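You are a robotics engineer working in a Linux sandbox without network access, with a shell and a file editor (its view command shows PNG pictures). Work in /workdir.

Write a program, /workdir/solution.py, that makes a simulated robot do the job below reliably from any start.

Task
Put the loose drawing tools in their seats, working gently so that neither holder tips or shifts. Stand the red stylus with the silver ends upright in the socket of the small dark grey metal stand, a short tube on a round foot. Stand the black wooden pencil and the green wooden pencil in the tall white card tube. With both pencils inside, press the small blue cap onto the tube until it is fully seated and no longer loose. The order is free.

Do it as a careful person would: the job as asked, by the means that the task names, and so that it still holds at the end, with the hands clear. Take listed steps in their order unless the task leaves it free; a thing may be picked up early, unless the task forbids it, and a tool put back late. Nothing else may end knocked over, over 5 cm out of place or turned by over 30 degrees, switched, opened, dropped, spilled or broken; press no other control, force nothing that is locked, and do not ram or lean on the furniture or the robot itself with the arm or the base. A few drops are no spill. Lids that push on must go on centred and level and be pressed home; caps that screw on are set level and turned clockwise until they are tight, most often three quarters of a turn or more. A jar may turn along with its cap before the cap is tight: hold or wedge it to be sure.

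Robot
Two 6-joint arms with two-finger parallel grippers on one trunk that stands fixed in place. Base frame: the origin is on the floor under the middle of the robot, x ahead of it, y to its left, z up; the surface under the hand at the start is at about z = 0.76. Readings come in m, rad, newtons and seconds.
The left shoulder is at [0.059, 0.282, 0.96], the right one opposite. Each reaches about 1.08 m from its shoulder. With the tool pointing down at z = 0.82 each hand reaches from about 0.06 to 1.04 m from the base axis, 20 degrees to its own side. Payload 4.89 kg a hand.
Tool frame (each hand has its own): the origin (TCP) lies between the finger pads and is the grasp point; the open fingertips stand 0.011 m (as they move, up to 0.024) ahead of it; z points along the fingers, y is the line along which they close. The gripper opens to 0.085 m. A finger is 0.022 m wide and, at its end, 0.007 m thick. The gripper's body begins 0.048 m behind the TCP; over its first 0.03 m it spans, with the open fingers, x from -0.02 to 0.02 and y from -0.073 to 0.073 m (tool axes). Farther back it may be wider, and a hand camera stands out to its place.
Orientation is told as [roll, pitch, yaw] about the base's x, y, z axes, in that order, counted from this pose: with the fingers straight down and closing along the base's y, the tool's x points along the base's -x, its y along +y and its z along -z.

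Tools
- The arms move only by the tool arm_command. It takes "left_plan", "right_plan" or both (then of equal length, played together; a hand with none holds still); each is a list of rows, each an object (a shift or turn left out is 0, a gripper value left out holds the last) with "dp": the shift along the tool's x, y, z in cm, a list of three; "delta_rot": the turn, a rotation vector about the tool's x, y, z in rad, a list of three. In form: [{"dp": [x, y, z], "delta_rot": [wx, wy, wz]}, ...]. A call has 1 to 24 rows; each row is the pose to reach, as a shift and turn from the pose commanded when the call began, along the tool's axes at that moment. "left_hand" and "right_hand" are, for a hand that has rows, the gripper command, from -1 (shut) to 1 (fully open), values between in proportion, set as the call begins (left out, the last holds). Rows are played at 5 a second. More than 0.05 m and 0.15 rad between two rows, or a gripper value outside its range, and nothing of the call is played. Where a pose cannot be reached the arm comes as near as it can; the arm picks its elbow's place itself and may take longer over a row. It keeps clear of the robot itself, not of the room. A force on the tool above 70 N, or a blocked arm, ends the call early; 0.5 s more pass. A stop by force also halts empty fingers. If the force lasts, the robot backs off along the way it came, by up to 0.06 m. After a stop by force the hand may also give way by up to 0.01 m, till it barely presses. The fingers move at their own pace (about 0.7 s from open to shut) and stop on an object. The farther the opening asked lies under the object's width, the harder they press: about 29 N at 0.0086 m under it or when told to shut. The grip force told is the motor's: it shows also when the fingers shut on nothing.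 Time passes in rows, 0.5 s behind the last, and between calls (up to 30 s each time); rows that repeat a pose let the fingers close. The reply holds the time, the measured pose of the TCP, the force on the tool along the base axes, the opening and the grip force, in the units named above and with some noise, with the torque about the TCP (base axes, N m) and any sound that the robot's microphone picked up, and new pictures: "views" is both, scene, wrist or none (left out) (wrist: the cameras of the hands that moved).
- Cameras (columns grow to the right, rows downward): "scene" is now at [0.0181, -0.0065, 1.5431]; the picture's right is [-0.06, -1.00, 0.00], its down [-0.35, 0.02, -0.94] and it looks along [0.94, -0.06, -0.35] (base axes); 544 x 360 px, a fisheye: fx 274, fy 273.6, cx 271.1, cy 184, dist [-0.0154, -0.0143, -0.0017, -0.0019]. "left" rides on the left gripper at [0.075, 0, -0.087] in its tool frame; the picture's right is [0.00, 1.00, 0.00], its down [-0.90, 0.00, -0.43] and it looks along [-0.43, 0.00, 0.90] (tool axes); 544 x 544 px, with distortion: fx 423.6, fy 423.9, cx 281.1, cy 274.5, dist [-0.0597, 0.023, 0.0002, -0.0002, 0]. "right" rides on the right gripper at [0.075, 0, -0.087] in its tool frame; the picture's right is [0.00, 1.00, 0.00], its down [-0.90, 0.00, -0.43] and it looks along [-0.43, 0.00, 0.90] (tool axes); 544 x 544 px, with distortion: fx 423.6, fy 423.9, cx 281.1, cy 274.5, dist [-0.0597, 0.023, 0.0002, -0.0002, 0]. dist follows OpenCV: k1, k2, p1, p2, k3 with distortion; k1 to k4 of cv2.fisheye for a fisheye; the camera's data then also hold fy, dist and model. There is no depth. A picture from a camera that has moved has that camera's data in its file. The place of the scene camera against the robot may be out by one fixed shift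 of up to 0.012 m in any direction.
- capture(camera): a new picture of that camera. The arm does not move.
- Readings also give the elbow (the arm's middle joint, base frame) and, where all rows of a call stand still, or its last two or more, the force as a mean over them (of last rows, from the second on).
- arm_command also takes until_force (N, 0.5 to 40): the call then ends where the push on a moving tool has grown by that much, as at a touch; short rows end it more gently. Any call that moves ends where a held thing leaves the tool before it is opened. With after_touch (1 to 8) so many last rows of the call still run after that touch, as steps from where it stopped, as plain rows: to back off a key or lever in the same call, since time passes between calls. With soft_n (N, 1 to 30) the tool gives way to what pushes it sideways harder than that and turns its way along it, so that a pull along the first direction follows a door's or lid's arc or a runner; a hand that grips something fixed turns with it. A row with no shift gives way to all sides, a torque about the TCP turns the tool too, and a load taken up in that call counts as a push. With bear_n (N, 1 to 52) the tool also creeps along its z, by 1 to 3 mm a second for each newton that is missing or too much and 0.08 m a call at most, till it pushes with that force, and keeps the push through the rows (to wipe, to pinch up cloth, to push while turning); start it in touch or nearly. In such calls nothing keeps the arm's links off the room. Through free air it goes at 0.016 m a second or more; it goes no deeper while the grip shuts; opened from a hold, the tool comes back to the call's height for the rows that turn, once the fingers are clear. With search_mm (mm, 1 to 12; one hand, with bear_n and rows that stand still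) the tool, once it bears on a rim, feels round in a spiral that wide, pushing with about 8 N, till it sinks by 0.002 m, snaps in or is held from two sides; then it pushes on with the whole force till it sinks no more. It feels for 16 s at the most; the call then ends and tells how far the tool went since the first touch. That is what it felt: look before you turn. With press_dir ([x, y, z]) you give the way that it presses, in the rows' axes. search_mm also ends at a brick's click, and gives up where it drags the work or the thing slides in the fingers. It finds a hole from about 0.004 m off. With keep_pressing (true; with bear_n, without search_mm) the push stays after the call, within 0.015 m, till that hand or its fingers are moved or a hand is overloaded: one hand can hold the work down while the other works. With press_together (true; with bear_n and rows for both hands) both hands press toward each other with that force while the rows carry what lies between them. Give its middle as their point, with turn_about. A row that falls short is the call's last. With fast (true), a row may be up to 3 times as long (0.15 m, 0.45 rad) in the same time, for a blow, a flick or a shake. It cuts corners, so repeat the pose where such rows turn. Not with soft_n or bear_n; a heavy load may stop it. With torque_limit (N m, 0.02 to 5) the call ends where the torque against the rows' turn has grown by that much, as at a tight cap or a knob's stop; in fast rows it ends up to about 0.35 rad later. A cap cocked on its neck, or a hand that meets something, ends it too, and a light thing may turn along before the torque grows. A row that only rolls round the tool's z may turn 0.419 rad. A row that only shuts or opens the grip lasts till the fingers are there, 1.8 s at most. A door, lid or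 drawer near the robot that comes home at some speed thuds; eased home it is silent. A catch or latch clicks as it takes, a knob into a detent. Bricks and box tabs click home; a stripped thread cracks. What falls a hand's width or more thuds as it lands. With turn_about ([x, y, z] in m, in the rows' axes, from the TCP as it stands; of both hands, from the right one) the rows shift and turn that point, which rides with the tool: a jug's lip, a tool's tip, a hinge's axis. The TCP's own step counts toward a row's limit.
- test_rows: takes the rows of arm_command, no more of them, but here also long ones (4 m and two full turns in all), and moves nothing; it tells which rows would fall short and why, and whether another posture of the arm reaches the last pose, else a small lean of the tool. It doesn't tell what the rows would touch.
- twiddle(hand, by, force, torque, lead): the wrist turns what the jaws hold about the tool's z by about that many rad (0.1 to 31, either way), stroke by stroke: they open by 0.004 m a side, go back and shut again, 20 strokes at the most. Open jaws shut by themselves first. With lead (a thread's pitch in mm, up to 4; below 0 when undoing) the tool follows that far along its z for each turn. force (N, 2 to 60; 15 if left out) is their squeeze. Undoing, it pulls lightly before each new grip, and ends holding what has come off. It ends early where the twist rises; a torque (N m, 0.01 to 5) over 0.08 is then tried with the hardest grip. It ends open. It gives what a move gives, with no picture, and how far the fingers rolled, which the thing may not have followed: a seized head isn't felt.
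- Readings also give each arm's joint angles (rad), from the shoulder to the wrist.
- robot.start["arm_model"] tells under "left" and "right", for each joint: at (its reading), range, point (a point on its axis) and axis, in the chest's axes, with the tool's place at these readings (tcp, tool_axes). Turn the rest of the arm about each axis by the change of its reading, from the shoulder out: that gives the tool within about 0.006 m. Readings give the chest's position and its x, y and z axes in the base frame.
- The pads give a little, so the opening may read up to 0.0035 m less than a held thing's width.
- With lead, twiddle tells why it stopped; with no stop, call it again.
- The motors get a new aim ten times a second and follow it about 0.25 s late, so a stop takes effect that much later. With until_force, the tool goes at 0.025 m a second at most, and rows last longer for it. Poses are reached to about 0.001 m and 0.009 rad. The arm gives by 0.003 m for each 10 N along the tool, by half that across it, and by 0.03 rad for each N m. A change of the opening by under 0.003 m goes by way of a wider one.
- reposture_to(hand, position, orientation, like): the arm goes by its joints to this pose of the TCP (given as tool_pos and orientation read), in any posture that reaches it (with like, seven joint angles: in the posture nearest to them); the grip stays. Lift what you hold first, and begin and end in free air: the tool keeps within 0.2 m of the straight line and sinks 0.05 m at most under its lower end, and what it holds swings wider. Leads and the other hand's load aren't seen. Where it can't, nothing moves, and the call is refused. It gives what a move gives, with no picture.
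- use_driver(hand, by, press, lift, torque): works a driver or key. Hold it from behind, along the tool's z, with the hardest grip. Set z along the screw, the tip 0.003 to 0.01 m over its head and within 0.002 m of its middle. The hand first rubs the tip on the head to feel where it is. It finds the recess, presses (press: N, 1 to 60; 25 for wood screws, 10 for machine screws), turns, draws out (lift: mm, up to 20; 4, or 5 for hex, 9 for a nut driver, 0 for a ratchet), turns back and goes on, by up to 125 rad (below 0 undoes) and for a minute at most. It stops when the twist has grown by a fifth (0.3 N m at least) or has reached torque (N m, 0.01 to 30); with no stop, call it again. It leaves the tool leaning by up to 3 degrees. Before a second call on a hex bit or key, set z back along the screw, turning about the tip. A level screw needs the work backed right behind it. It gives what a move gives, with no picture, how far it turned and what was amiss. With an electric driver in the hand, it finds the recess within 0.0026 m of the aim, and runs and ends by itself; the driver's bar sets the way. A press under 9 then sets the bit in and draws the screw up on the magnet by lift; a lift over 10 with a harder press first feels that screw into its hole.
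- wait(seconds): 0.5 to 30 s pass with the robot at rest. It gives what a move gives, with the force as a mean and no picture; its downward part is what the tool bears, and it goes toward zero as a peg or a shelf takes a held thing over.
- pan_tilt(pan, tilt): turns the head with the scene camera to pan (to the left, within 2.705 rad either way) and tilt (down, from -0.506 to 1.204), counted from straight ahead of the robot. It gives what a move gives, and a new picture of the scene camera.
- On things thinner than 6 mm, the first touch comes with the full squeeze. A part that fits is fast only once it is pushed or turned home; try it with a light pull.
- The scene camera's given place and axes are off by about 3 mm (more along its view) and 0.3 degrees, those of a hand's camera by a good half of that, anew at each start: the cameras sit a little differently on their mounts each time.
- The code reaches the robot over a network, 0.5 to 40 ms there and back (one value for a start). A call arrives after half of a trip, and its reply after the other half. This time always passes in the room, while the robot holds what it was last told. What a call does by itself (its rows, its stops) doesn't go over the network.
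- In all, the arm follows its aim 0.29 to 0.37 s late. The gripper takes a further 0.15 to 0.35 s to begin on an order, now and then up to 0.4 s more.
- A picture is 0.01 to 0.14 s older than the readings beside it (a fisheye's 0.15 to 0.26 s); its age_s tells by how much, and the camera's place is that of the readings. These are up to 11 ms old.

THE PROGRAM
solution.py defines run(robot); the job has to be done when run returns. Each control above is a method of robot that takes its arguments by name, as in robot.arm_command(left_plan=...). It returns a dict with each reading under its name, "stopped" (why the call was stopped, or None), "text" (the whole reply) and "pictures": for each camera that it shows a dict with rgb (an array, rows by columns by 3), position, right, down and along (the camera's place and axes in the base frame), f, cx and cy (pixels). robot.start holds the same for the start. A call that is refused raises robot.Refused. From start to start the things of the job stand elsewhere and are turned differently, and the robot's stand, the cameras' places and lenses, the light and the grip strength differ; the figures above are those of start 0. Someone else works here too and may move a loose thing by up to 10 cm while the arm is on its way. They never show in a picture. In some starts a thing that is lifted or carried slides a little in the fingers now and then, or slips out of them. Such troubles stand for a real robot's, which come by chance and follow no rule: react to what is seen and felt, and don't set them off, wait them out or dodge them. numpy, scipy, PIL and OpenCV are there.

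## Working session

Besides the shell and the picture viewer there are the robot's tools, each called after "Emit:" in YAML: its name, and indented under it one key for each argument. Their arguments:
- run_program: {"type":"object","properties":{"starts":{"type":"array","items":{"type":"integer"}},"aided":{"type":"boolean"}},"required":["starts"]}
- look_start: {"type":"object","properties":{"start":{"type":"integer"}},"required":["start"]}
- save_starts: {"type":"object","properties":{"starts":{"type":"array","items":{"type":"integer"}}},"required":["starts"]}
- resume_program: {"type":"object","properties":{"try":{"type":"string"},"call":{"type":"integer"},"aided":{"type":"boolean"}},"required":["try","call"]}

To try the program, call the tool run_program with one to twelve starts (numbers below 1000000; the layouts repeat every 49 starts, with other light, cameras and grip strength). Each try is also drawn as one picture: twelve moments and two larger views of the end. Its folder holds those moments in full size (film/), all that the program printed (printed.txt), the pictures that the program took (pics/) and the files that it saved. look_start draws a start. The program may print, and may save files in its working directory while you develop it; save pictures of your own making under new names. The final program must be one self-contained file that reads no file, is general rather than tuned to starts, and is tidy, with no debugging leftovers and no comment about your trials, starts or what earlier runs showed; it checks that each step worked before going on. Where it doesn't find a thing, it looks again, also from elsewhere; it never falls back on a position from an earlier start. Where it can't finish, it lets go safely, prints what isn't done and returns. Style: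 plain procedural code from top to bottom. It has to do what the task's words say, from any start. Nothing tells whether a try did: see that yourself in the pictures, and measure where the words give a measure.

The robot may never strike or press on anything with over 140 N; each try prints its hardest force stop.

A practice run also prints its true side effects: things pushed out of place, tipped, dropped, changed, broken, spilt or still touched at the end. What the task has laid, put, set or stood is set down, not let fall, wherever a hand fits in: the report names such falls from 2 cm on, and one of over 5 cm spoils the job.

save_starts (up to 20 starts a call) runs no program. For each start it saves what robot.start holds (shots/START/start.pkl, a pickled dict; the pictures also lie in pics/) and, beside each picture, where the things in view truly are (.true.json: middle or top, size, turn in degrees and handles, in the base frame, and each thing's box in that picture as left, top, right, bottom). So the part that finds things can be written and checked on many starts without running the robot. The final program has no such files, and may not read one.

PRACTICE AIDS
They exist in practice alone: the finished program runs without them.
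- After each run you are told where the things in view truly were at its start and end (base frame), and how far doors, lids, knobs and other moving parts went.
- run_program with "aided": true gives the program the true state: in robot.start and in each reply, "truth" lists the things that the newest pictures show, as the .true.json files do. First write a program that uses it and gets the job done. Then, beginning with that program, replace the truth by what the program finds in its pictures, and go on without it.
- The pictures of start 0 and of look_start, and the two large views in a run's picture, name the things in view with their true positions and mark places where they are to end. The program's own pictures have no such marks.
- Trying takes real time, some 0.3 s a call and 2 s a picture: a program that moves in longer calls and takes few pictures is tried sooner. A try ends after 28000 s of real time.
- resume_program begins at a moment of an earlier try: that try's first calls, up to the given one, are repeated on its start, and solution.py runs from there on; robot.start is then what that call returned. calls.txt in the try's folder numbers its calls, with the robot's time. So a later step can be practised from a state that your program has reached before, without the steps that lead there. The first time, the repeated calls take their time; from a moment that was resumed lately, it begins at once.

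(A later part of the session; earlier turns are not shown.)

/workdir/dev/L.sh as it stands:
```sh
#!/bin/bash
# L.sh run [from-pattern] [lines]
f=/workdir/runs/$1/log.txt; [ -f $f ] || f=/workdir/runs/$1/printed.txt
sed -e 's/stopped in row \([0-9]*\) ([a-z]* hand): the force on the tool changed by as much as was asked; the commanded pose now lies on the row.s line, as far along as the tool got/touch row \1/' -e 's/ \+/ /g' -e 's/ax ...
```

```bash
cd /workdir/dev; cat p5_look.py p6_plan.py p9_debug.py
```

```text
# ---------------------------------------------------------------- looking

def take_view(cell, hand):
    picture = cell.robot.capture(camera=hand)["pictures"][hand]
    return make_view(picture, hand, opening_of(cell, hand), cell.mounts[hand], cell.wood[hand])


def viewpoints(cell, target, distance, leans, hands, along):
    """Places for a camera, as (hand, pose), the handiest first: the earlier leans are the better,
    and a direction, if one is given, is the line along which to look."""
    options = []
    for hand, azimuth, (rank, lean), spin, dip in product(hands, circle(18), enumerate(leans), (0, np.pi), (0.1, 0.35)):
        askew = 0 if along is None else abs(np.cross(heading(azimuth), along)[2])
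        pose = camera_pose(target, distance, azimuth, lean, spin, dip if along is None else dip - 0.2)
        q = solve_arm(hand, pose) if askew < 0.9 else None
        if q is not None:
            way = np.linalg.norm(q - joints_of(cell, hand))
            options.append((0.3 * way + 3 * strain(q) + 0.7 * rank + 4 * askew ** 2 + dip, hand, pose, q))
    for _, hand, pose, q in sorted(options, key=lambda option: option[0]):
        if clearance(cell, hand, q, FULL_OPENING)[0] > 0.02:
            if cell.load[OTHER[hand]] is None or arm_gap(cell, hand, q, FULL_OPENING)[0] > 0.06:
                yield hand, pose


def looks(cell, target, distance, leans, hands=tuple(SIDE), along=None):
    """Views of a target from up to three different places, each taken when it is asked for."""
    used = []
    for hand, pose in viewpoints(cell, target, distance, np.radians(leans), hands, along):
        camera = pose[0] + pose[1] @ CAMERA_PLACE
        if all(np.linalg.norm(camera - earlier) > 0.15 * distance for earlier in used):
            used.append(camera)
            travel(cell, hand, pose, FULL_OPENING)
            if opening_of(cell, hand) < FULL_OPENING - 0.003:
                set_fingers(cell, hand, FULL_OPENING)
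            yield take_view(cell, hand)
            if len(used) == 3:
                return


def survey(cell):
    """Look over the whole desk with both hands. The first survey also calibrates the cameras."""
    views = []
    for hand, side in SIDE.items():
        park(cell, OTHER[hand])
        if opening_of(cell, hand) < FULL_OPENING - 0.003:
            set_fingers(cell, hand, FULL_OPENING)
        for x, y, distance, azimuth, lean, spin in SURVEY:
            angles = np.radians([side * azimuth, lean, side * spin])
            travel(cell, hand, camera_pose((x, side * y, TABLE), distance, *angles))
            views.append(take_view(cell, hand))
    if not cell.calibrated:
        cell.wood = {hand: np.median([wood_colour(view) for view in views if view.hand == hand], 0) for hand in SIDE}
        for view in views:
            view.colours -= cell.wood[view.hand]
        cell.mounts, cell.calibrated = calibrate(views), True
        cell.aim = {hand: shifted(cell.aim[hand], cell.mounts[hand][6:]) for hand in SIDE}
    for name in ("tube", "stand"):
        holder = find(views, KINDS[name], DESK, least=0.35)
        note(cell, name, holder)
        if holder is not None:
            for view, (radius, depth) in product(views, holder.kind.outline):
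                ring = holder.point + (radius + 0.002) * np.array([heading(angle) for angle in circle(12)])
                blank(view, np.vstack([ring - depth * UP, ring - holder.kind.length * UP]))
    desk = mosaic(views)
    for name in (*PENCILS, "cap", "stylus"):
        if name not in cell.seated:
            note(cell, name, find([desk], KINDS[name], DESK))
    map_desk(cell, desk)


def note(cell, name, thing):
    """Keep where a thing is, or with None that its place isn't known."""
    cell.things.pop(name, None)
    if thing is not None:
        cell.things[name], cell.last_seen[name] = thing, middle_of(thing)


def map_desk(cell, desk):
    """From a mosaic: the desk's near edge, and for each spot the distance to anything else on it."""
    colours = blurred(desk.colours, 2.5)
    bare = np.uint8(np.isfinite(desk.colours[..., 0]) & (paint(colours, "grey") < 0.45) & (colours[..., 0] > -0.45))
    edge = np.argmax(bare.mean(1) > 0.8)
    bare[:edge + 10] = 1
    for thing in cell.things.values():
        ends = np.round(pixels(desk, points_along(thing, 2))).astype(int).tolist()
        cv2.line(bare, *ends, 1, 110 if thing.kind is TUBE else round(2000 * thing.kind.radius) + 24)
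    _, labels, stats, _ = cv2.connectedComponentsWithStats(1 - bare)
    bare[stats[labels, cv2.CC_STAT_AREA] < 350] = 1
    cell.room = 0.001 * cv2.distanceTransform(bare, cv2.DIST_L2, 5)
    cell.desk_edge, cell.clutter_height = DESK[0][0] + 0.001 * edge, CLUTTER_HEIGHT


def seek(cell, name):
    """Make sure that a thing's place is known: look where it was last, then over the whole desk."""
    if name not in cell.things and name in cell.last_seen:
        spot = cell.last_seen[name] * [1, 1, 0] + TABLE * UP
        for view, _ in zip(looks(cell, spot, 0.42, (20, 35, 50)), range(2)):
            note(cell, name, find([view], KINDS[name], around(spot, 0.25), least=0.55))
            if name in cell.things:
                break
    if name not in cell.things:
        survey(cell)
    if name not in cell.things:
        raise Trouble(f"the {name} is nowhere to be seen on the desk")
    return cell.things[name]


def see_holder(cell, name, view):
    """Find a holder in a close view. Returns it, or None if the view doesn't show it."""
    holder = cell.things[name]
    seen = find([view], holder.kind, around(holder.point, 0.13), least=0.3)
    if seen is not None:
        note(cell, name, seen)
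    return seen


def pencil_is_in(cell, name):
    """Whether a look into the tube shows one eraser more than those of the other pencils in it."""
    wanted = 1 + sum(other in cell.seated for other in PENCILS if other != name)
    tube = seek(cell, "tube")
    for view in looks(cell, tube.point, 0.17, (0, 6, 12, 18, 24)):
        rim = fit_mouth(view, tube)
        if rim.score > 0.2:
            cell.erasers = find_erasers(view, rim)
            if len(cell.erasers) >= wanted:
                return True
    return False


def cap_is_home(cell, name):
    """Whether the cap was heard to snap in and a look shows it on the tube."""
    tube = seek(cell, "tube")
    for view in looks(cell, tube.point, 0.2, (30, 40, 20, 50)):
        cap = make_thing(CAP, tube.point + 0.002 * UP, UP)
        if search([view], CAP.marks, cap, np.eye(6)[:2] * 0.001, [8, 8], 0.003).score > 0.45:
            return cell.snapped
    return False


def stylus_stands(cell, name):
    """Whether a look shows the stylus upright and down in the stand's socket."""
    stand = seek(cell, "stand")
    for view in looks(cell, stand.point + 0.02 * UP, 0.26, (55, 45, 65)):
        stylus = make_thing(STYLUS, stand.point - STAND.depth * UP, -UP)
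        aside, still = unit(np.cross(UP, stand.point - view.place)), np.zeros(3)
        moves = [(0.001 * aside, still), (still, 0.012 * aside), (0.001 * UP, still)]
        stylus = search([view], STYLUS.edges, stylus, moves, [4, 14, 14], 0.001)
        if stylus.score > 0.3 and stylus.point[2] < stand.point[2] - STAND.depth + 0.008:
            note(cell, name, stylus)
            return True
    return False


# ---------------------------------------------------------------- planning

def effort(cell, hand, poses, opening, load, meets):
    """The cost of a straight move through these poses, the first of them in free air; infinite
    where the arm can't make it or would touch something."""
    q = postures(hand, poses)
    if q is None:
        return np.inf
    gap = min(clearance(cell, hand, q, opening, load, meets).min(), clearance(cell, hand, q[0], opening, load)[0] - 0.008)
    return np.inf if gap < 0.003 else 3 * strain(q) + 100 * max(0.02 - gap, 0)


def rod_grasp(rod, from_tip, tilt, spin, yaw=0.0):
    spot = (rod.point - from_tip * rod.axis) * [1, 1, 0] + (TABLE + 0.0009) * UP
    return fingertips_at(spot, tool_axes(bearing(rod.axis) + yaw, np.radians(tilt), spin), 2 * rod.kind.radius)


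def seating_grasps(thing):
    """Grasps (cost, pose) from which a thing can go into its holder. A pencil is taken by the eraser,
    so that it can be lowered deep into the tube; the cap by the flange, with its plug free."""
    if thing.kind is CAP:
        return [(cost, fingertips_at(thing.point - back * heading(azimuth) - depth * UP,
                                     tool_axes(azimuth, np.radians(tilt), spin), 2 * CAP.radius))
                for azimuth in circle(18) for cost, tilt, spin, back, depth in CAP_GRASPS]
    from_tip, tilt = (0.066, 45) if thing.kind is STYLUS else (0.167, 0)
    return [(10 * abs(yaw), rod_grasp(thing, from_tip, tilt, np.pi, yaw)) for yaw in (0, 0.13, -0.13)]


def carrying_grasps(rod):
    """Grasps (cost, pose) anywhere along a rod, only good for moving it on the table."""
    return [(abs(tilt) / 30 + 4 * abs(share - 0.5) + 4 * abs(yaw), rod_grasp(rod, share * rod.kind.length, tilt, spin, yaw))
            for share, tilt, spin, yaw in product((0.52, 0.33, 0.68, 0.17, 0.9), (0, 20, -20, 40, -40, 55, -55),
                                                  (0, np.pi), (0, 0.45, -0.45))]


def grips(cell, name, thing, grasps):
    """Those of these grasps that a hand can make, the best first."""
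    found = []
    for hand, (cost, pose) in product(SIDE, grasps):
        cost += effort(cell, hand, [shifted(pose, HOVER * UP), pose], thing.kind.opening, None, [name])
        if cost < np.inf:
            found.append(SimpleNamespace(hand=hand, pose=pose, load=in_tool(pose, thing), cost=cost))
    return sorted(found, key=lambda grip: grip.cost)


def between_pads(load):
    """A load as the closing pads leave it: in the plane between them."""
    return make_thing(load.kind, load.point * [1, 0, 1], unit(load.axis * [1, 0, 1]))


def cap_pose(load, axes, rim, low, aside, height, tilt):
    """The tool pose with the cap dipped toward a direction and the middle of its underside so far
    that way from the middle of the tube's rim and so high over it."""
    axes = turn(np.radians(tilt) * np.cross(UP, low)) @ turn_between(axes @ load.axis, UP) @ axes
    return rim + aside * low + height * UP - axes @ points_along(load, 2)[1], axes


def seat_poses(load, holder, axes):
    """The tool's poses, near these axes, over a holder and down in it."""
    if load.kind is CAP:
        axes = turn_between(axes @ load.axis, UP) @ axes
        low = unit(axes[:, 0] * [1, 1, 0]) * (-1 if axes[2, 0] > 0.17 else 1)
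        return [cap_pose(load, axes, holder.point, low, *step) for step in ((-0.025, 0.05, 0), (0, 0.004, 25), (0, 0, 0))]
    over = placing(load, axes, holder.point + (0.018 if load.kind is STYLUS else 0.03) * UP, -UP)
    pads = np.array([(x, 0, z) for x in (PAD_HALF_WIDTH, -PAD_HALF_WIDTH) for z in (finger_reach(0), -0.012)])
    pad_room = (over[0] + pads @ over[1].T)[:, 2].min() - holder.point[2] - 0.002
    tip_room = carried(over, load).point[2] - holder.point[2] + holder.kind.depth + 0.003
    return [over, shifted(over, -min(pad_room, tip_room) * UP)]


def plan_seat(cell, name, hand, load):
    """The best way to bring a load to its holder: (cost, poses). A rod is best turned so that the
    other hand can see it from the side."""
    holder, upright = cell.things[load.kind.holder], UP if load.kind is CAP else -UP
    level = turn_between(TOOL_DOWN @ load.axis, upright) @ TOOL_DOWN
    sight = unit((holder.point - arm_base(OTHER[hand])) * [1, 1, 0])
    best = np.inf, None
    for azimuth in circle(24):
        poses = seat_poses(load, holder, turn(azimuth * UP) @ level)
        cost = effort(cell, hand, poses, 2 * load.kind.radius + 0.01, load, [name, load.kind.holder])
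        if cost < np.inf:
            cost += 0.3 * np.linalg.norm(solve_arm(hand, poses[0])[3:] - [1.8, 1.57, 0])
            cost += 0 if load.kind is CAP else 1.5 * (1 - abs(poses[0][1][:, 1] @ sight))
            best = min(best, (cost, poses), key=lambda option: option[0])
    return best


def direct_grip(cell, name, thing, costs):
    """The best grip by which one hand can both take a thing from this pose and seat it, or None.
    The cost of seating is kept in `costs` for each hand and way of holding."""
    options = grips(cell, name, thing, seating_grasps(thing))
    for grip in options:
        load = between_pads(grip.load)
        way = grip.hand, round(load.axis[0], 1)
        if way not in costs:
            costs[way] = plan_seat(cell, name, grip.hand, load)[0]
        grip.cost += costs[way]
    return min((grip for grip in options if grip.cost < np.inf), key=lambda grip: grip.cost, default=None)


def free_places(cell, name):
    """Poses in which a thing could lie on the desk, the roomiest first."""
    kind, places = KINDS[name], []
    others = [thing for other, thing in cell.things.items() if other != name]
    area = (cell.desk_edge + 0.06, -0.45), (0.92, 0.5)
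    for middle in level_grid(area, TABLE + kind.radius, 0.05).reshape(-1, 3):
        if kind is CAP:
            things = [make_thing(kind, middle * [1, 1, 0] + (TABLE + kind.length) * UP, UP)]
        else:
            things = [make_thing(kind, middle + kind.length / 2 * heading(a), heading(a)) for a in circle(8)]
        for thing in things:
            points = points_along(thing, 5)
            room = np.min([distance_to_clutter(cell, points), points[:, 0] - cell.desk_edge]
                          + [distance_to(other, points) - 0.04 * (other.kind is TUBE) for other in others])
            if room > 0.035:
                places.append((np.linalg.norm(middle[:2] - [0.7, 0]) - 4 * min(room, 0.09), thing))
    return [thing for _, thing in sorted(places, key=lambda place: place[0])]


def laying_pose(cell, name, hand, grip, place):
    """The cost and the tool pose of laying a thing down at a place, held as this grip took it."""
    if place.kind is CAP:
        poses = [placing(grip.load, turn(angle * UP) @ grip.pose[1], place.point, UP) for angle in circle(8)]
    else:
        swing = bearing(place.axis) - bearing(grip.pose[1] @ grip.load.axis)
        poses = [placing(grip.load, turn(swing * UP) @ grip.pose[1], place.point, place.axis)]
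    options = [(effort(cell, hand, [shifted(pose, HOVER * UP), pose], place.kind.opening, grip.load, [name]), pose)
               for pose in poses]
    return min(options, key=lambda option: option[0])


def plan_laying(cell, name, options, costs):
    """One of these grips and a tool pose that lays the thing where it can be taken for seating."""
    found = []
    for place in free_places(cell, name):
        onward = direct_grip(cell, name, place, costs)
        for grip in options if onward else []:
            cost, pose = laying_pose(cell, name, grip.hand, grip, place)
            if cost < np.inf:
                found.append((cost + grip.cost + onward.cost + 0.02 * len(found), grip, pose))
                break
        if len(found) == 12:
            break
    return min(found, key=lambda option: option[0])[1:] if found else (None, None)


# ================================================================ development only
import time as _time, pickle as _pickle, traceback as _tb
np.set_printoptions(precision=4, suppress=True, linewidth=200)
_S = SimpleNamespace(cell=None, n=0, truth=[], k=0)
_print = print
def _file(*a, name="log.txt"):
    with open(name, "a") as f: _print(*a, file=f)
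def print(*a): _print(*[str(x)[:150] for x in a]); _file(*a)
def _log(*a): _file("[%d t=%.0f]" % (_S.n, _S.cell.reply.get("time", 0) if _S.cell else 0), *a)
def _th(t): return "None" if t is None else "pt %s ax %s sc %.2f" % (t.point, np.round(t.axis, 3), t.score)
def _kind(k): return next(n for n, v in KINDS.items() if v is k)
class _Proxy:
    def __init__(s, r): s.r, s.start, s.Refused = r, r.start, r.Refused
    def __getattr__(s, name):
        f = getattr(s.r, name)
        def call(**kw):
            _S.n += 1
            out = f(**kw)
            if out.get("truth"): _S.truth = out["truth"]
            if name == "arm_command" and (out["stopped"] or out.get("heard")):
                h = "left" if "left_plan" in kw else "right"
                _log("   stop:", out["stopped"], "| heard:", out.get("heard"), h, out[h + "_tool_pos"], "F", out[h + "_force"], "w", out[h + "_grip_width"])
            return out
        return call
def _truth(*names):
    tr = _S.truth.get("things", []) if isinstance(_S.truth, dict) else _S.truth
    for t in tr:
        if t["name"] in names and "centre" in t:
            _file("        truth", t["name"], t["centre"], "yaw", t["yaw"], "tilt", t.get("tilt"), t.get("foot_top_z"))
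_TN = {"tube": "card tube", "stand": "stylus stand", "black pencil": "drawing pencil", "green pencil": "drawing pencil", "cap": "blue cap", "stylus": "stylus"}
def _wrap(name, before=None, after=None):
    f = globals()[name]
    def g(*a, **k):
        if a and isinstance(a[0], SimpleNamespace) and hasattr(a[0], "robot"): _S.cell = a[0]
        if before: before(*a, **k)
        t0 = _time.process_time()
        r = f(*a, **k)
        if after: after(r, _time.process_time() - t0, *a, **k)
        return r
    globals()[name] = g
def _show(c): return np.clip(np.nan_to_num(np.exp(c + np.log([178, 100, 38])) - 8), 0, 255).astype(np.uint8)[..., ::-1].copy()
def _crop(view, thing, probes, half, size=400):
    mid = thing.point - thing.axis * min(thing.kind.length / 2, 0.01 if thing.kind.shape == "round" else 1)
    c = pixels(view, mid); r = max(half * view.focus[0] / np.linalg.norm(view.place - mid), 20); zoom = size / (2 * r)
    M = np.array([[zoom, 0, size / 2 - zoom * c[0]], [0, zoom, size / 2 - zoom * c[1]]])
    im = cv2.warpAffine(_show(view.colours), M, (size, size), flags=cv2.INTER_CUBIC)
    a = unit(np.cross(thing.axis, view.place - thing.point + 1e-6)); F = np.array([a, np.cross(a, thing.axis), -thing.axis])
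    for n, w, e, o in probes:
        for m in (1, -1):
            for p in pixels(view, thing.point + (e * [m, 1, 1]) @ F):
                p = M @ [*p, 1]
                if np.abs(p).max() < 5000: cv2.circle(im, tuple(np.round(p * 4).astype(int).tolist()), 4, (0, 255, 0), -1, cv2.LINE_AA, 2)
    return im
def _save(tag, ims):
    _S.k += 1
    for im in ims: cv2.putText(im, "%d %s" % (_S.n, tag), (4, 16), 0, 0.55, (255, 255, 255), 2)
    cv2.imwrite("dbg_%02d_%s.png" % (_S.k, tag), np.hstack(ims))
def _after_find(r, dt, views, kind, area, least=0.45):
    _log("  find", _kind(kind), _th(r), "mid", None if r is None else middle_of(r), "%.1fs" % dt)
    if len(views) == 1 and views[0].focus[0] < 1000: _truth(_TN[_kind(kind)])
_wrap("find", after=_after_find)
def _after_rod(r, dt, own, other, pose, load):
    l = in_tool(pose, r)
    _log("  held rod", _th(r), "mid", middle_of(r), "| load", l.point, np.round(l.axis, 3), "was", load.point, np.round(load.axis, 3), "%.1fs" % dt)
    _truth(_TN[_kind(load.kind)])
    _save("rod", [_crop(v, r, r.kind.edges, 0.62 * r.kind.length) for v in (own, other)])
_wrap("fit_held_rod", after=_after_rod)
def _after_cap(r, dt, own, other, pose, load):
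    l = in_tool(pose, r)
    _log("  held cap", _th(r), "| load", l.point, np.round(l.axis, 3), "was", load.point, np.round(load.axis, 3), "%.1fs" % dt); _truth("blue cap", "card tube")
    _save("cap", [_crop(v, r, CAP.edges, 0.035) for v in (own, other)])
_wrap("fit_held_cap", after=_after_cap)
_wrap("fit_mouth", after=lambda r, dt, view, holder: _log("  mouth", view.hand, _th(r)))
_wrap("touch_table", before=lambda cell, hand: setattr(_S, "z", cell.mounts[hand][8]),
      after=lambda r, dt, cell, hand: _log("  touch", hand, "z shift %.4f -> %.4f" % (_S.z, cell.mounts[hand][8]), "eye %.4f" % cell.mounts[hand][2]))
_wrap("press_cap", after=lambda r, dt, cell, hand, rim, axes: _log("  pressed: height %.4f" % r, cell.snapped))
def _after_play(r, dt, cell, hand, poses, opening=None, **k):
    p, a = pose_of(cell, hand); q, b = cell.aim[hand]
    _file(_S.n, hand, len(poses), "pos", p, "err", np.round(1000 * (p - q), 1), "rot %.3f" % Rotation.from_matrix(b.T @ a).magnitude(),
          "F", cell.reply[hand + "_force"], "w", opening_of(cell, hand), "STOP" if r else "", _tb.extract_stack()[-3].name, name="moves.txt")
_wrap("play", after=_after_play)
def _after_er(r, dt, view, tube):
    _log("  erasers", np.round(r, 4).tolist(), "tube", _th(tube)); _save("erasers", [_crop(view, tube, TUBE.edges[:2], 0.035)])
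_wrap("find_erasers", after=_after_er)
_wrap("pick", before=lambda cell, name, grip: _log("PICK", name, grip.hand, grip.pose[0], "z", np.round(grip.pose[1][:, 2], 2), "cost %.2f" % grip.cost),
      after=lambda r, dt, cell, name, grip: _log("  picked w=%.4f" % opening_of(cell, grip.hand), _th(grip.load)))
_wrap("lay_down", before=lambda cell, name, hand, pose: _log("LAY", name, hand, pose[0]))
_wrap("let_go", before=lambda cell, hand, *a: _log("  let go at", pose_of(cell, hand)[0], "F", cell.reply[hand + "_force"], "w", opening_of(cell, hand)))
_wrap("bring_over", after=lambda r, dt, cell, name, hand: _log("  over", r[0][0], "z", np.round(r[0][1][:, 2], 2), "w", opening_of(cell, hand)))
_wrap("seek", before=lambda cell, name: None if name in cell.things else _log("SEEK", name, cell.last_seen.get(name)))
_wrap("survey", before=lambda cell: _log("SURVEY"), after=lambda r, dt, cell: _log("  surveyed %.0fs cpu, edge %.3f" % (dt, cell.desk_edge), cell.mounts))
def _after_map(r, dt, cell, desk):
    im = _show(desk.colours); im[cell.room == 0] = im[cell.room == 0] // 2 + np.uint8([0, 0, 120]); cv2.imwrite("dbg_map%d.png" % _S.n, im[::-1, ::-1])
_wrap("map_desk", after=_after_map)
for _n in ("pencil_is_in", "cap_is_home", "stylus_stands"):
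    _wrap(_n, after=lambda r, dt, cell, name, _n=_n: _log("CHECK", _n, name, r, _th(cell.things.get(name))))
_wrap("park", before=lambda cell, hand: _log("  park", hand))
_run = run
def run(robot):
    try:
        _run(_Proxy(robot))
    except Exception:
        _print(_tb.format_exc()); _file(_tb.format_exc())
    _log("end")
```

```bash
cd /workdir/dev; ./L.sh 013_start1 "cap" 90; ls ../runs/013_start1
```

```text
[30 t=52] find cap pt [ 0.6191 -0.2497 0.77 ] sc 0.98 mid [ 0.6191 -0.2497 0.765 ] 0.2s
[30 t=52] find stylus pt [ 0.7473 -0.0215 0.7645] ax [0.265 0.964 0. ] sc 0.84 mid [ 0.7313 -0.0798 0.7645] 4.2s
[30 t=52] surveyed 32s cpu, edge 0.526 {'left': array([ 0.0004, -0.0005, -0.0022, -0.0014, 0.001 , 0.0021, 0.0016, 0.0011, 0.0003]), 'right': array([-0.0008, 0.0011, -0.0004, 0.0005, 0.0047, 0.0008, -0.0009, -0.0005, 0.0007])}
[30 t=52] PICK black pencil left [0.8402 0.2777 0.7849] z [ 0. 0. -1.] cost 1.43
[32 t=87] find black pencil pt [0.9143 0.1281 0.764 ] ax [ 0.444 -0.896 0. ] sc 0.61 mid [0.8761 0.2051 0.764 ] 0.5s
 truth drawing pencil [0.875, 0.205, 0.764] yaw -64.0 tilt 0 [0.76, 0.768]
 truth drawing pencil [0.643, 0.226, 0.764] yaw 79.0 tilt 0 [0.76, 0.768]
[34 t=90] stop: touch row 14 | heard: None left [0.8387, 0.2766, 0.7836] F [0.1, 0.4, 1.8] w 0.0286
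[34 t=94] touch left z shift 0.0003 -> -0.0002 eye -0.0026
[37 t=99] picked w=0.0076 pt [ 0.1669 -0. 0.0196] ax [ 1. -0. -0.002] sc 1.00
[40 t=113] over [ 0.5388 -0.3905 1.1569] z [ 0.26 -0.97 0. ] w 0.0076
[43 t=116] find tube pt [ 0.5445 -0.4092 0.96 ] sc 0.81 mid [ 0.5445 -0.4092 0.86 ] 0.0s
 truth card tube [0.544, -0.41, 0.86] yaw -89.0 tilt 0 [0.76, 0.96]
[43 t=116] mouth left pt [ 0.5445 -0.4092 0.96 ] sc 0.00
[43 t=116] held rod pt [ 0.5434 -0.4098 0.9912] ax [-0.003 0.005 -1. ] sc 0.60 mid [ 0.5436 -0.4102 1.0772] | load [ 0.1651 -0.0007 0.0198] [ 1. -0.002 -0.005] was [ 0.1669 -0. 0.0196] [ 1. -0. -0.002] 0.3s
 truth drawing pencil [0.542, -0.411, 1.076] yaw 161.0 tilt 90 [0.99, 1.162]
 truth drawing pencil [0.643, 0.226, 0.764] yaw 79.0 tilt 0 [0.76, 0.768]
[47 t=128] let go at [ 0.5398 -0.3905 0.9726] F [-0.7, 0.3, -0.4] w 0.0076
[54 t=147] mouth right pt [ 0.544 -0.4095 0.96 ] sc 0.55
[54 t=147] erasers [[0.01, -0.005, -0.0]] tube pt [ 0.544 -0.4095 0.96 ] sc 0.55
[54 t=147] CHECK pencil_is_in black pencil True None
[54 t=147] PICK green pencil left [0.6268 0.1479 0.7849] z [ 0. 0. -1.] cost 1.43
[56 t=152] find green pencil pt [0.6607 0.3111 0.764 ] ax [0.195 0.981 0. ] sc 0.58 mid [0.644 0.2268 0.764 ] 0.7s
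 truth drawing pencil [0.55, -0.413, 0.85] yaw 159.0 tilt 88 [0.764, 0.936]
 truth drawing pencil [0.643, 0.226, 0.764] yaw 79.0 tilt 0 [0.76, 0.768]
[58 t=156] stop: touch row 15 | heard: None left [0.6262, 0.1463, 0.7836] F [-0.9, -0.1, 0.3] w 0.0274
[58 t=159] touch left z shift -0.0002 -> -0.0001 eye -0.0026
Trouble with the green pencil: the fingers stand 0.0 mm apart: they don't hold the green pencil.
[63 t=168] SEEK green pencil [0.6428 0.2273 0.764 ]
[65 t=171] find green pencil pt [0.5759 0.2639 0.764 ] ax [0.17 0.985 0. ] sc 0.79 mid [0.5613 0.1792 0.764 ] 2.1s
 truth drawing pencil [0.55, -0.413, 0.85] yaw 159.0 tilt 88 [0.764, 0.936]
 truth drawing pencil [0.561, 0.179, 0.764] yaw 80.0 tilt 54 [0.758, 0.769]
[65 t=171] PICK green pencil left [0.5475 0.0994 0.7849] z [ 0. 0. -1.] cost 1.43
[67 t=176] find green pencil pt [0.576 0.2641 0.764 ] ax [0.169 0.986 0. ] sc 0.59 mid [0.5615 0.1793 0.764 ] 0.6s
 truth drawing pencil [0.55, -0.413, 0.85] yaw 159.0 tilt 88 [0.764, 0.936]
 truth drawing pencil [0.561, 0.179, 0.764] yaw 80.0 tilt 54 [0.758, 0.769]
[69 t=179] stop: touch row 14 | heard: None left [0.5458, 0.0983, 0.7835] F [-1.0, 0.5, 0.7] w 0.0285
[69 t=182] touch left z shift -0.0001 -> -0.0001 eye -0.0025
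[72 t=188] picked w=0.0075 pt [0.1662 0. 0.0201] ax [1. 0. 0.] sc 1.00
[74 t=198] over [ 0.5393 -0.3898 1.1562] z [ 0.26 -0.97 -0. ] w 0.0075
[77 t=202] find tube pt [ 0.5451 -0.409 0.96 ] sc 0.81 mid [ 0.5451 -0.409 0.86 ] 0.1s
 truth card tube [0.544, -0.41, 0.86] yaw -89.0 tilt 0 [0.76, 0.96]
[77 t=202] mouth left pt [ 0.5451 -0.409 0.96 ] sc 0.00
[77 t=202] held rod pt [ 0.5437 -0.4095 0.9903] ax [-0.002 -0.003 -1. ] sc 0.54 mid [ 0.5439 -0.4093 1.0763] | load [0.1664 0.0003 0.0209] [ 1. -0.002 0.004] was [0.1662 0. 0.0201] [1. 0. 0.] 0.3s
 truth drawing pencil [0.55, -0.413, 0.85] yaw 159.0 tilt 88 [0.764, 0.936]
 truth drawing pencil [0.543, -0.41, 1.076] yaw 18.0 tilt 90 [0.99, 1.162]
[81 t=214] let go at [ 0.5406 -0.3804 0.9735] F [-0.5, 0.0, 0.2] w 0.0075
[88 t=234] mouth right pt [ 0.5441 -0.4094 0.96 ] sc 0.54
[88 t=234] erasers [[-0.003, -0.01, -0.0], [0.01, -0.0055, -0.0]] tube pt [ 0.5441 -0.4094 0.96 ] sc 0.54
[88 t=234] CHECK pencil_is_in green pencil True None
[88 t=234] PICK cap right [ 0.6191 -0.2497 0.7893] z [ 0. 0. -1.] cost 0.46
[90 t=241] find cap pt [ 0.6208 -0.2496 0.77 ] sc 0.94 mid [ 0.6208 -0.2496 0.765 ] 0.0s
 truth blue cap [0.62, -0.25, 0.765] yaw -90.0 tilt 0 [0.76, 0.77]
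[93 t=244] stop: touch row 20 | heard: None right [0.6219, -0.2486, 0.7818] F [0.5, 0.5, -0.3] w 0.0461
[93 t=249] touch right z shift 0.0007 -> -0.0004 eye -0.0015
[98 t=258] picked w=0.0344 pt [-0.0002 -0. 0.0189] ax [ 0.005 0. -1. ] sc 1.00
[99 t=261] over [ 0.5692 -0.4154 1.0389] z [-0. 0. -1.] w 0.0344
[103 t=270] find tube pt [ 0.5447 -0.4079 0.96 ] sc 0.72 mid [ 0.5447 -0.4079 0.86 ] 0.0s
 truth card tube [0.544, -0.41, 0.86] yaw -89.0 tilt 0 [0.76, 0.96]
[103 t=270] mouth right pt [ 0.5444 -0.4093 0.96 ] sc 0.50
[103 t=270] mouth left pt [ 0.5448 -0.4079 0.96 ] sc 0.42
[103 t=270] held cap pt [ 0.569 -0.4151 1.0182] ax [-0.003 -0.027 1. ] sc 0.36 | load [-0.0003 0.0011 0.0187] [ 0.003 -0.026 -1. ] was [-0.0002 -0. 0.0189] [ 0.005 0. -1. ] 2.0s
 truth card tube [0.544, -0.41, 0.86] yaw -89.0 tilt 0 [0.76, 0.96]
 truth blue cap [0.568, -0.416, 1.013] yaw -105.0 tilt 0 [1.008, 1.018]
[111 t=290] stop: touch row 20 | heard: None right [0.5402, -0.4082, 0.9877] F [0.7, 0.1, 0.0] w 0.0344
[111 t=294] let go at [ 0.5393 -0.4087 0.9873] F [0.7, 0.1, 0.0] w 0.0344
[118 t=303] stop: touch row 13 | heard: None right [0.5441, -0.4095, 0.9932] F [-1.0, 0.4, 1.1] w 0.0225
[119 t=308] pressed: height 0.0090 False
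The cap sits cocked on the tube.
[126 t=322] over [ 0.5684 -0.4157 1.0389] z [-0. 0. -1.] w 0.0343
[130 t=331] find tube pt [ 0.571 -0.4159 0.96 ] sc 0.85 mid [ 0.571 -0.4159 0.86 ] 0.1s
 truth card tube [0.57, -0.418, 0.86] yaw -80.0 tilt 0 [0.76, 0.96]
[130 t=331] mouth right pt [ 0.5706 -0.4173 0.96 ] sc 0.40
[130 t=331] mouth left pt [ 0.571 -0.416 0.96 ] sc 0.44
[130 t=331] held cap pt [ 0.5689 -0.4156 1.0204] ax [-0.092 0.001 0.996] sc 0.33 | load [-0.0005 0.001 0.018 ] [ 0.099 -0.023 -0.995] was [-0.0002 -0. 0.0189] [ 0.005 0. -1. ] 2.7s
 truth card tube [0.57, -0.418, 0.86] yaw -80.0 tilt 0 [0.76, 0.96]
 truth blue cap [0.569, -0.416, 1.015] yaw -105.0 tilt 5 [1.009, 1.022]
[133 t=346] over [ 0.5959 -0.4247 1.038 ] z [-0.1 0. -0.99] w 0.0343
[137 t=354] find tube pt [ 0.5704 -0.4155 0.96 ] sc 0.79 mid [ 0.5704 -0.4155 0.86 ] 0.1s
 truth card tube [0.57, -0.418, 0.86] yaw -80.0 tilt 0 [0.76, 0.96]
[137 t=354] mouth right pt [ 0.571 -0.4172 0.96 ] sc 0.54
[137 t=354] mouth left pt [ 0.5704 -0.4156 0.96 ] sc 0.45
[137 t=354] held cap pt [ 0.5944 -0.4246 1.019 ] ax [0.014 0.011 1. ] sc 0.36 | load [-0.001 0.0007 0.0181] [ 0.094 -0.006 -0.996] was [-0.0005 0.001 0.018 ] [ 0.099 -0.023 -0.995] 2.9s
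 truth card tube [0.57, -0.418, 0.86] yaw -80.0 tilt 0 [0.76, 0.96]
 truth blue cap [0.593, -0.425, 1.014] yaw -105.0 tilt 1 [1.008, 1.019]
[143 t=377] let go at [ 0.571 -0.4182 0.9843] F [-0.3, 0.2, 0.1] w 0.0343
[152 t=388] stop: touch row 19 | heard: None right [0.5728, -0.417, 0.9871] F [-0.6, 0.4, 0.2] w 0.0223
[153 t=392] stop: touch row 13 | heard: snap right [0.5734, -0.4171, 0.9861] F [1.3, 0.3, 1.1] w 0.0223
[154 t=397] pressed: height 0.0028 True
[157 t=402] CHECK cap_is_home cap True None
calls.txt
dbg_01_rod.png
dbg_02_erasers.png
dbg_03_rod.png
dbg_04_erasers.png
dbg_05_cap.png
dbg_06_cap.png
dbg_07_cap.png
dbg_08_rod.png
dbg_map30.png
film
film.png
log.txt
moves.txt
pics
printed.txt
solution.py
```

```bash
cd /workdir/dev; awk '$1>=99 && $1<=155' ../runs/013_start1/moves.txt | sed 's/ \+/ /g'; sed -n '104,130p' ../runs/013_start1/calls.txt | cut -c1-220
```

```text
99 right 12 pos [ 0.5685 -0.4162 1.0369] err [-0.6 -0.7 -2. ] rot 0.002 F [0.8, -0.1, -0.1] w 0.0344 travel
101 left 36 pos [ 0.5885 -0.2976 1.0192] err [-1.1 -0.5 -1.6] rot 0.006 F [-0.3, 0.8, 0.3] w 0.0849 travel
105 left 36 pos [0.4203 0.7 1.2006] err [ 0.3 -0. 0.6] rot 0.004 F [-0.1, -0.3, 0.0] w 0.0849 travel
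106 right 10 pos [ 0.5351 -0.4089 1.0019] err [-0.5 -1.3 -0. ] rot 0.005 F [-0.8, -0.1, 0.4] w 0.0344 glide
107 right 1 pos [ 0.5357 -0.4076 1.0012] err [-0.3 -1. -0.7] rot 0.005 F [0.2, 0.0, 0.7] w 0.0344 trim
108 right 1 pos [ 0.5355 -0.4078 1.0021] err [-0.5 -1.2 -0.4] rot 0.005 F [-0.5, 0.4, 0.2] w 0.0344 trim
109 right 7 pos [ 0.5363 -0.4081 0.9901] err [ 0.3 -1.5 0.3] rot 0.005 F [0.5, 0.1, -0.6] w 0.0344 glide
110 right 1 pos [ 0.5351 -0.4077 0.9888] err [-0.4 -1.5 -0.3] rot 0.005 F [0.0, -0.3, 0.7] w 0.0344 trim
111 right 24 pos [ 0.5393 -0.4087 0.9873] err [-0.7 -1.3 0.7] rot 0.004 F [0.7, 0.1, 0.0] w 0.0344 STOP insert_cap
112 right 5 pos [ 0.5395 -0.4085 0.9863] err [-0.5 -1.1 -0.3] rot 0.010 F [0.4, 0.6, 0.0] w 0.0461 set_fingers
113 right 1 pos [ 0.5395 -0.4085 0.9863] err [-0.5 -1.1 -0.3] rot 0.010 F [0.7, 0.0, 0.0] w 0.0461 set_fingers
114 right 5 pos [ 0.5393 -0.4082 1.0065] err [-0.7 -0.8 -0.1] rot 0.010 F [0.9, 0.7, 0.1] w 0.0461 glide
115 right 5 pos [ 0.5393 -0.4082 1.0065] err [-0.7 -0.8 -0.1] rot 0.010 F [-0.8, -0.3, -0.2] w 0.0225 set_fingers
116 right 1 pos [ 0.5393 -0.4082 1.0064] err [-0.7 -0.8 -0.2] rot 0.010 F [1.0, 0.8, 0.3] w 0.0225 set_fingers
117 right 5 pos [ 0.5438 -0.4097 1.0021] err [-0.6 -0.4 0.4] rot 0.006 F [0.8, -0.2, -1.6] w 0.0225 glide
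118 right 23 pos [ 0.5432 -0.41 0.9928] err [-1.2 -0.7 0.2] rot 0.006 F [-1.0, 0.4, 1.1] w 0.0225 STOP glide
119 right 6 pos [ 0.5431 -0.4101 1.0018] err [-1.3 -0.8 0.1] rot 0.006 F [-0.5, 0.3, 0.1] w 0.0225 glide
120 right 5 pos [ 0.5428 -0.411 1.0017] err [-1.6 -1.7 -0. ] rot 0.006 F [0.5, 0.1, 0.0] w 0.0466 set_fingers
121 right 1 pos [ 0.5428 -0.411 1.0017] err [-1.6 -1.7 -0. ] rot 0.006 F [-0.6, -1.1, 0.1] w 0.0466 set_fingers
122 right 9 pos [ 0.5423 -0.4106 0.9874] err [-1.9 -1.3 0.5] rot 0.006 F [0.9, -0.2, 0.4] w 0.0466 glide
123 right 5 pos [ 0.5422 -0.4107 0.9865] err [-2. -1.4 -0.4] rot 0.006 F [0.9, -0.1, 0.6] w 0.0343 set_fingers
124 right 1 pos [ 0.5422 -0.4107 0.9865] err [-2. -1.4 -0.4] rot 0.006 F [-1.1, 0.6, -0.5] w 0.0343 set_fingers
125 right 14 pos [ 0.5438 -0.4103 1.0166] err [-0.4 -1. -0.3] rot 0.006 F [0.3, 0.4, -0.9] w 0.0343 glide
126 right 5 pos [ 0.5683 -0.4165 1.0384] err [-0.1 -0.7 -0.5] rot 0.006 F [0.0, -0.2, -0.5] w 0.0343 travel
128 left 36 pos [ 0.5914 -0.2972 1.0232] err [2.1 0.1 0.9] rot 0.011 F [-0.8, 0.9, 0.1] w 0.0849 travel
132 left 36 pos [0.4212 0.6992 1.2004] err [ 1.2 -0.8 0.4] rot 0.009 F [-0.4, -0.6, 0.4] w 0.0849 travel
133 right 4 pos [ 0.5951 -0.4252 1.0371] err [-0.7 -0.5 -0.8] rot 0.006 F [0.0, -0.8, 0.7] w 0.0343 travel
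135 left 37 pos [ 0.6171 -0.3049 1.0229] err [2.1 0.2 0.9] rot 0.008 F [0.0, 0.5, -0.1] w 0.0849 travel
139 left 37 pos [0.421 0.7001 1.1994] err [ 1. 0.1 -0.6] rot 0.007 F [0.2, 0.0, 1.1] w 0.0849 travel
140 right 10 pos [ 0.5621 -0.4164 1.0012] err [-1.2 -0.5 -0.5] rot 0.012 F [-0.3, 0.5, -0.1] w 0.0343 glide
141 right 1 pos [ 0.5635 -0.4158 1.0018] err [-0.9 -0.4 -0.4] rot 0.012 F [0.3, 1.3, 0.0] w 0.0343 trim
142 right 7 pos [ 0.5633 -0.4156 0.9886] err [-1.1 -0.2 -0.9] rot 0.012 F [0.2, 0.2, 0.4] w 0.0343 glide
143 right 24 pos [ 0.571 -0.4182 0.9843] err [-1.6 -0.6 -0.5] rot 0.008 F [-0.3, 0.2, 0.1] w 0.0343 insert_cap
144 right 5 pos [ 0.5713 -0.4174 0.9844] err [-1.3 0.2 -0.4] rot 0.008 F [-0.1, -0.5, -0.7] w 0.0468 set_fingers
145 right 1 pos [ 0.5713 -0.4174 0.9844] err [-1.3 0.2 -0.4] rot 0.008 F [0.7, 0.3, -0.2] w 0.0468 set_fingers
146 right 5 pos [ 0.5709 -0.4184 1.0044] err [-1.7 -0.8 -0.4] rot 0.008 F [1.1, 0.1, 0.5] w 0.0468 glide
147 right 5 pos [ 0.5709 -0.4184 1.0044] err [-1.7 -0.8 -0.4] rot 0.008 F [0.4, -0.3, -0.2] w 0.0223 set_fingers
148 right 1 pos [ 0.571 -0.4184 1.0044] err [-1.6 -0.8 -0.4] rot 0.008 F [0.2, 0.5, -0.4] w 0.0223 set_fingers
149 right 4 pos [ 0.57 -0.4183 1.0013] err [-1. -1. -0.4] rot 0.011 F [-0.5, -0.8, 0.3] w 0.0223 glide
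150 right 1 pos [ 0.5702 -0.4171 1.0015] err [-1.9 -0.6 -0.6] rot 0.011 F [-0.1, -0.3, 0.1] w 0.0223 trim
151 right 1 pos [ 0.5721 -0.4178 1.0016] err [-0.9 -1.1 -0.7] rot 0.011 F [0.7, 0.9, 1.2] w 0.0223 trim
152 right 23 pos [ 0.5719 -0.4175 0.9867] err [-1.1 -0.8 0. ] rot 0.011 F [-0.6, 0.4, 0.2] w 0.0223 STOP glide
153 right 15 pos [ 0.5725 -0.4176 0.9857] err [-0.5 -0.9 0.1] rot 0.005 F [1.3, 0.3, 1.1] w 0.0223 STOP glide
154 right 8 pos [ 0.5721 -0.4175 1.002 ] err [-0.9 -0.8 -0.3] rot 0.005 F [-0.4, -0.8, -0.2] w 0.0223 glide
155 right 6 pos [ 0.5726 -0.4176 1.0507] err [-0.4 -0.9 -1.6] rot 0.009 F [-0.1, 0.3, -0.9] w 0.0223 glide
104 278.4 s arm_command
105 282.4 s arm_command
106 285.0 s arm_command
107 285.9 s arm_command
108 286.7 s arm_command
109 288.7 s arm_command
110 289.6 s arm_command
111 294.2 s arm_command
112 296.3 s arm_command
113 297.1 s arm_command
114 298.8 s arm_command
115 300.8 s arm_command
116 301.6 s arm_command
117 303.3 s arm_command
118 306.5 s arm_command
119 308.3 s arm_command
120 310.6 s arm_command
121 311.4 s arm_command
122 313.8 s arm_command
123 315.9 s arm_command
124 316.7 s arm_command
125 320.2 s arm_command
126 322.1 s arm_command
127 327.6 s arm_command
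128 330.7 s arm_command
129 330.7 s capture
130 330.8 s capture
```

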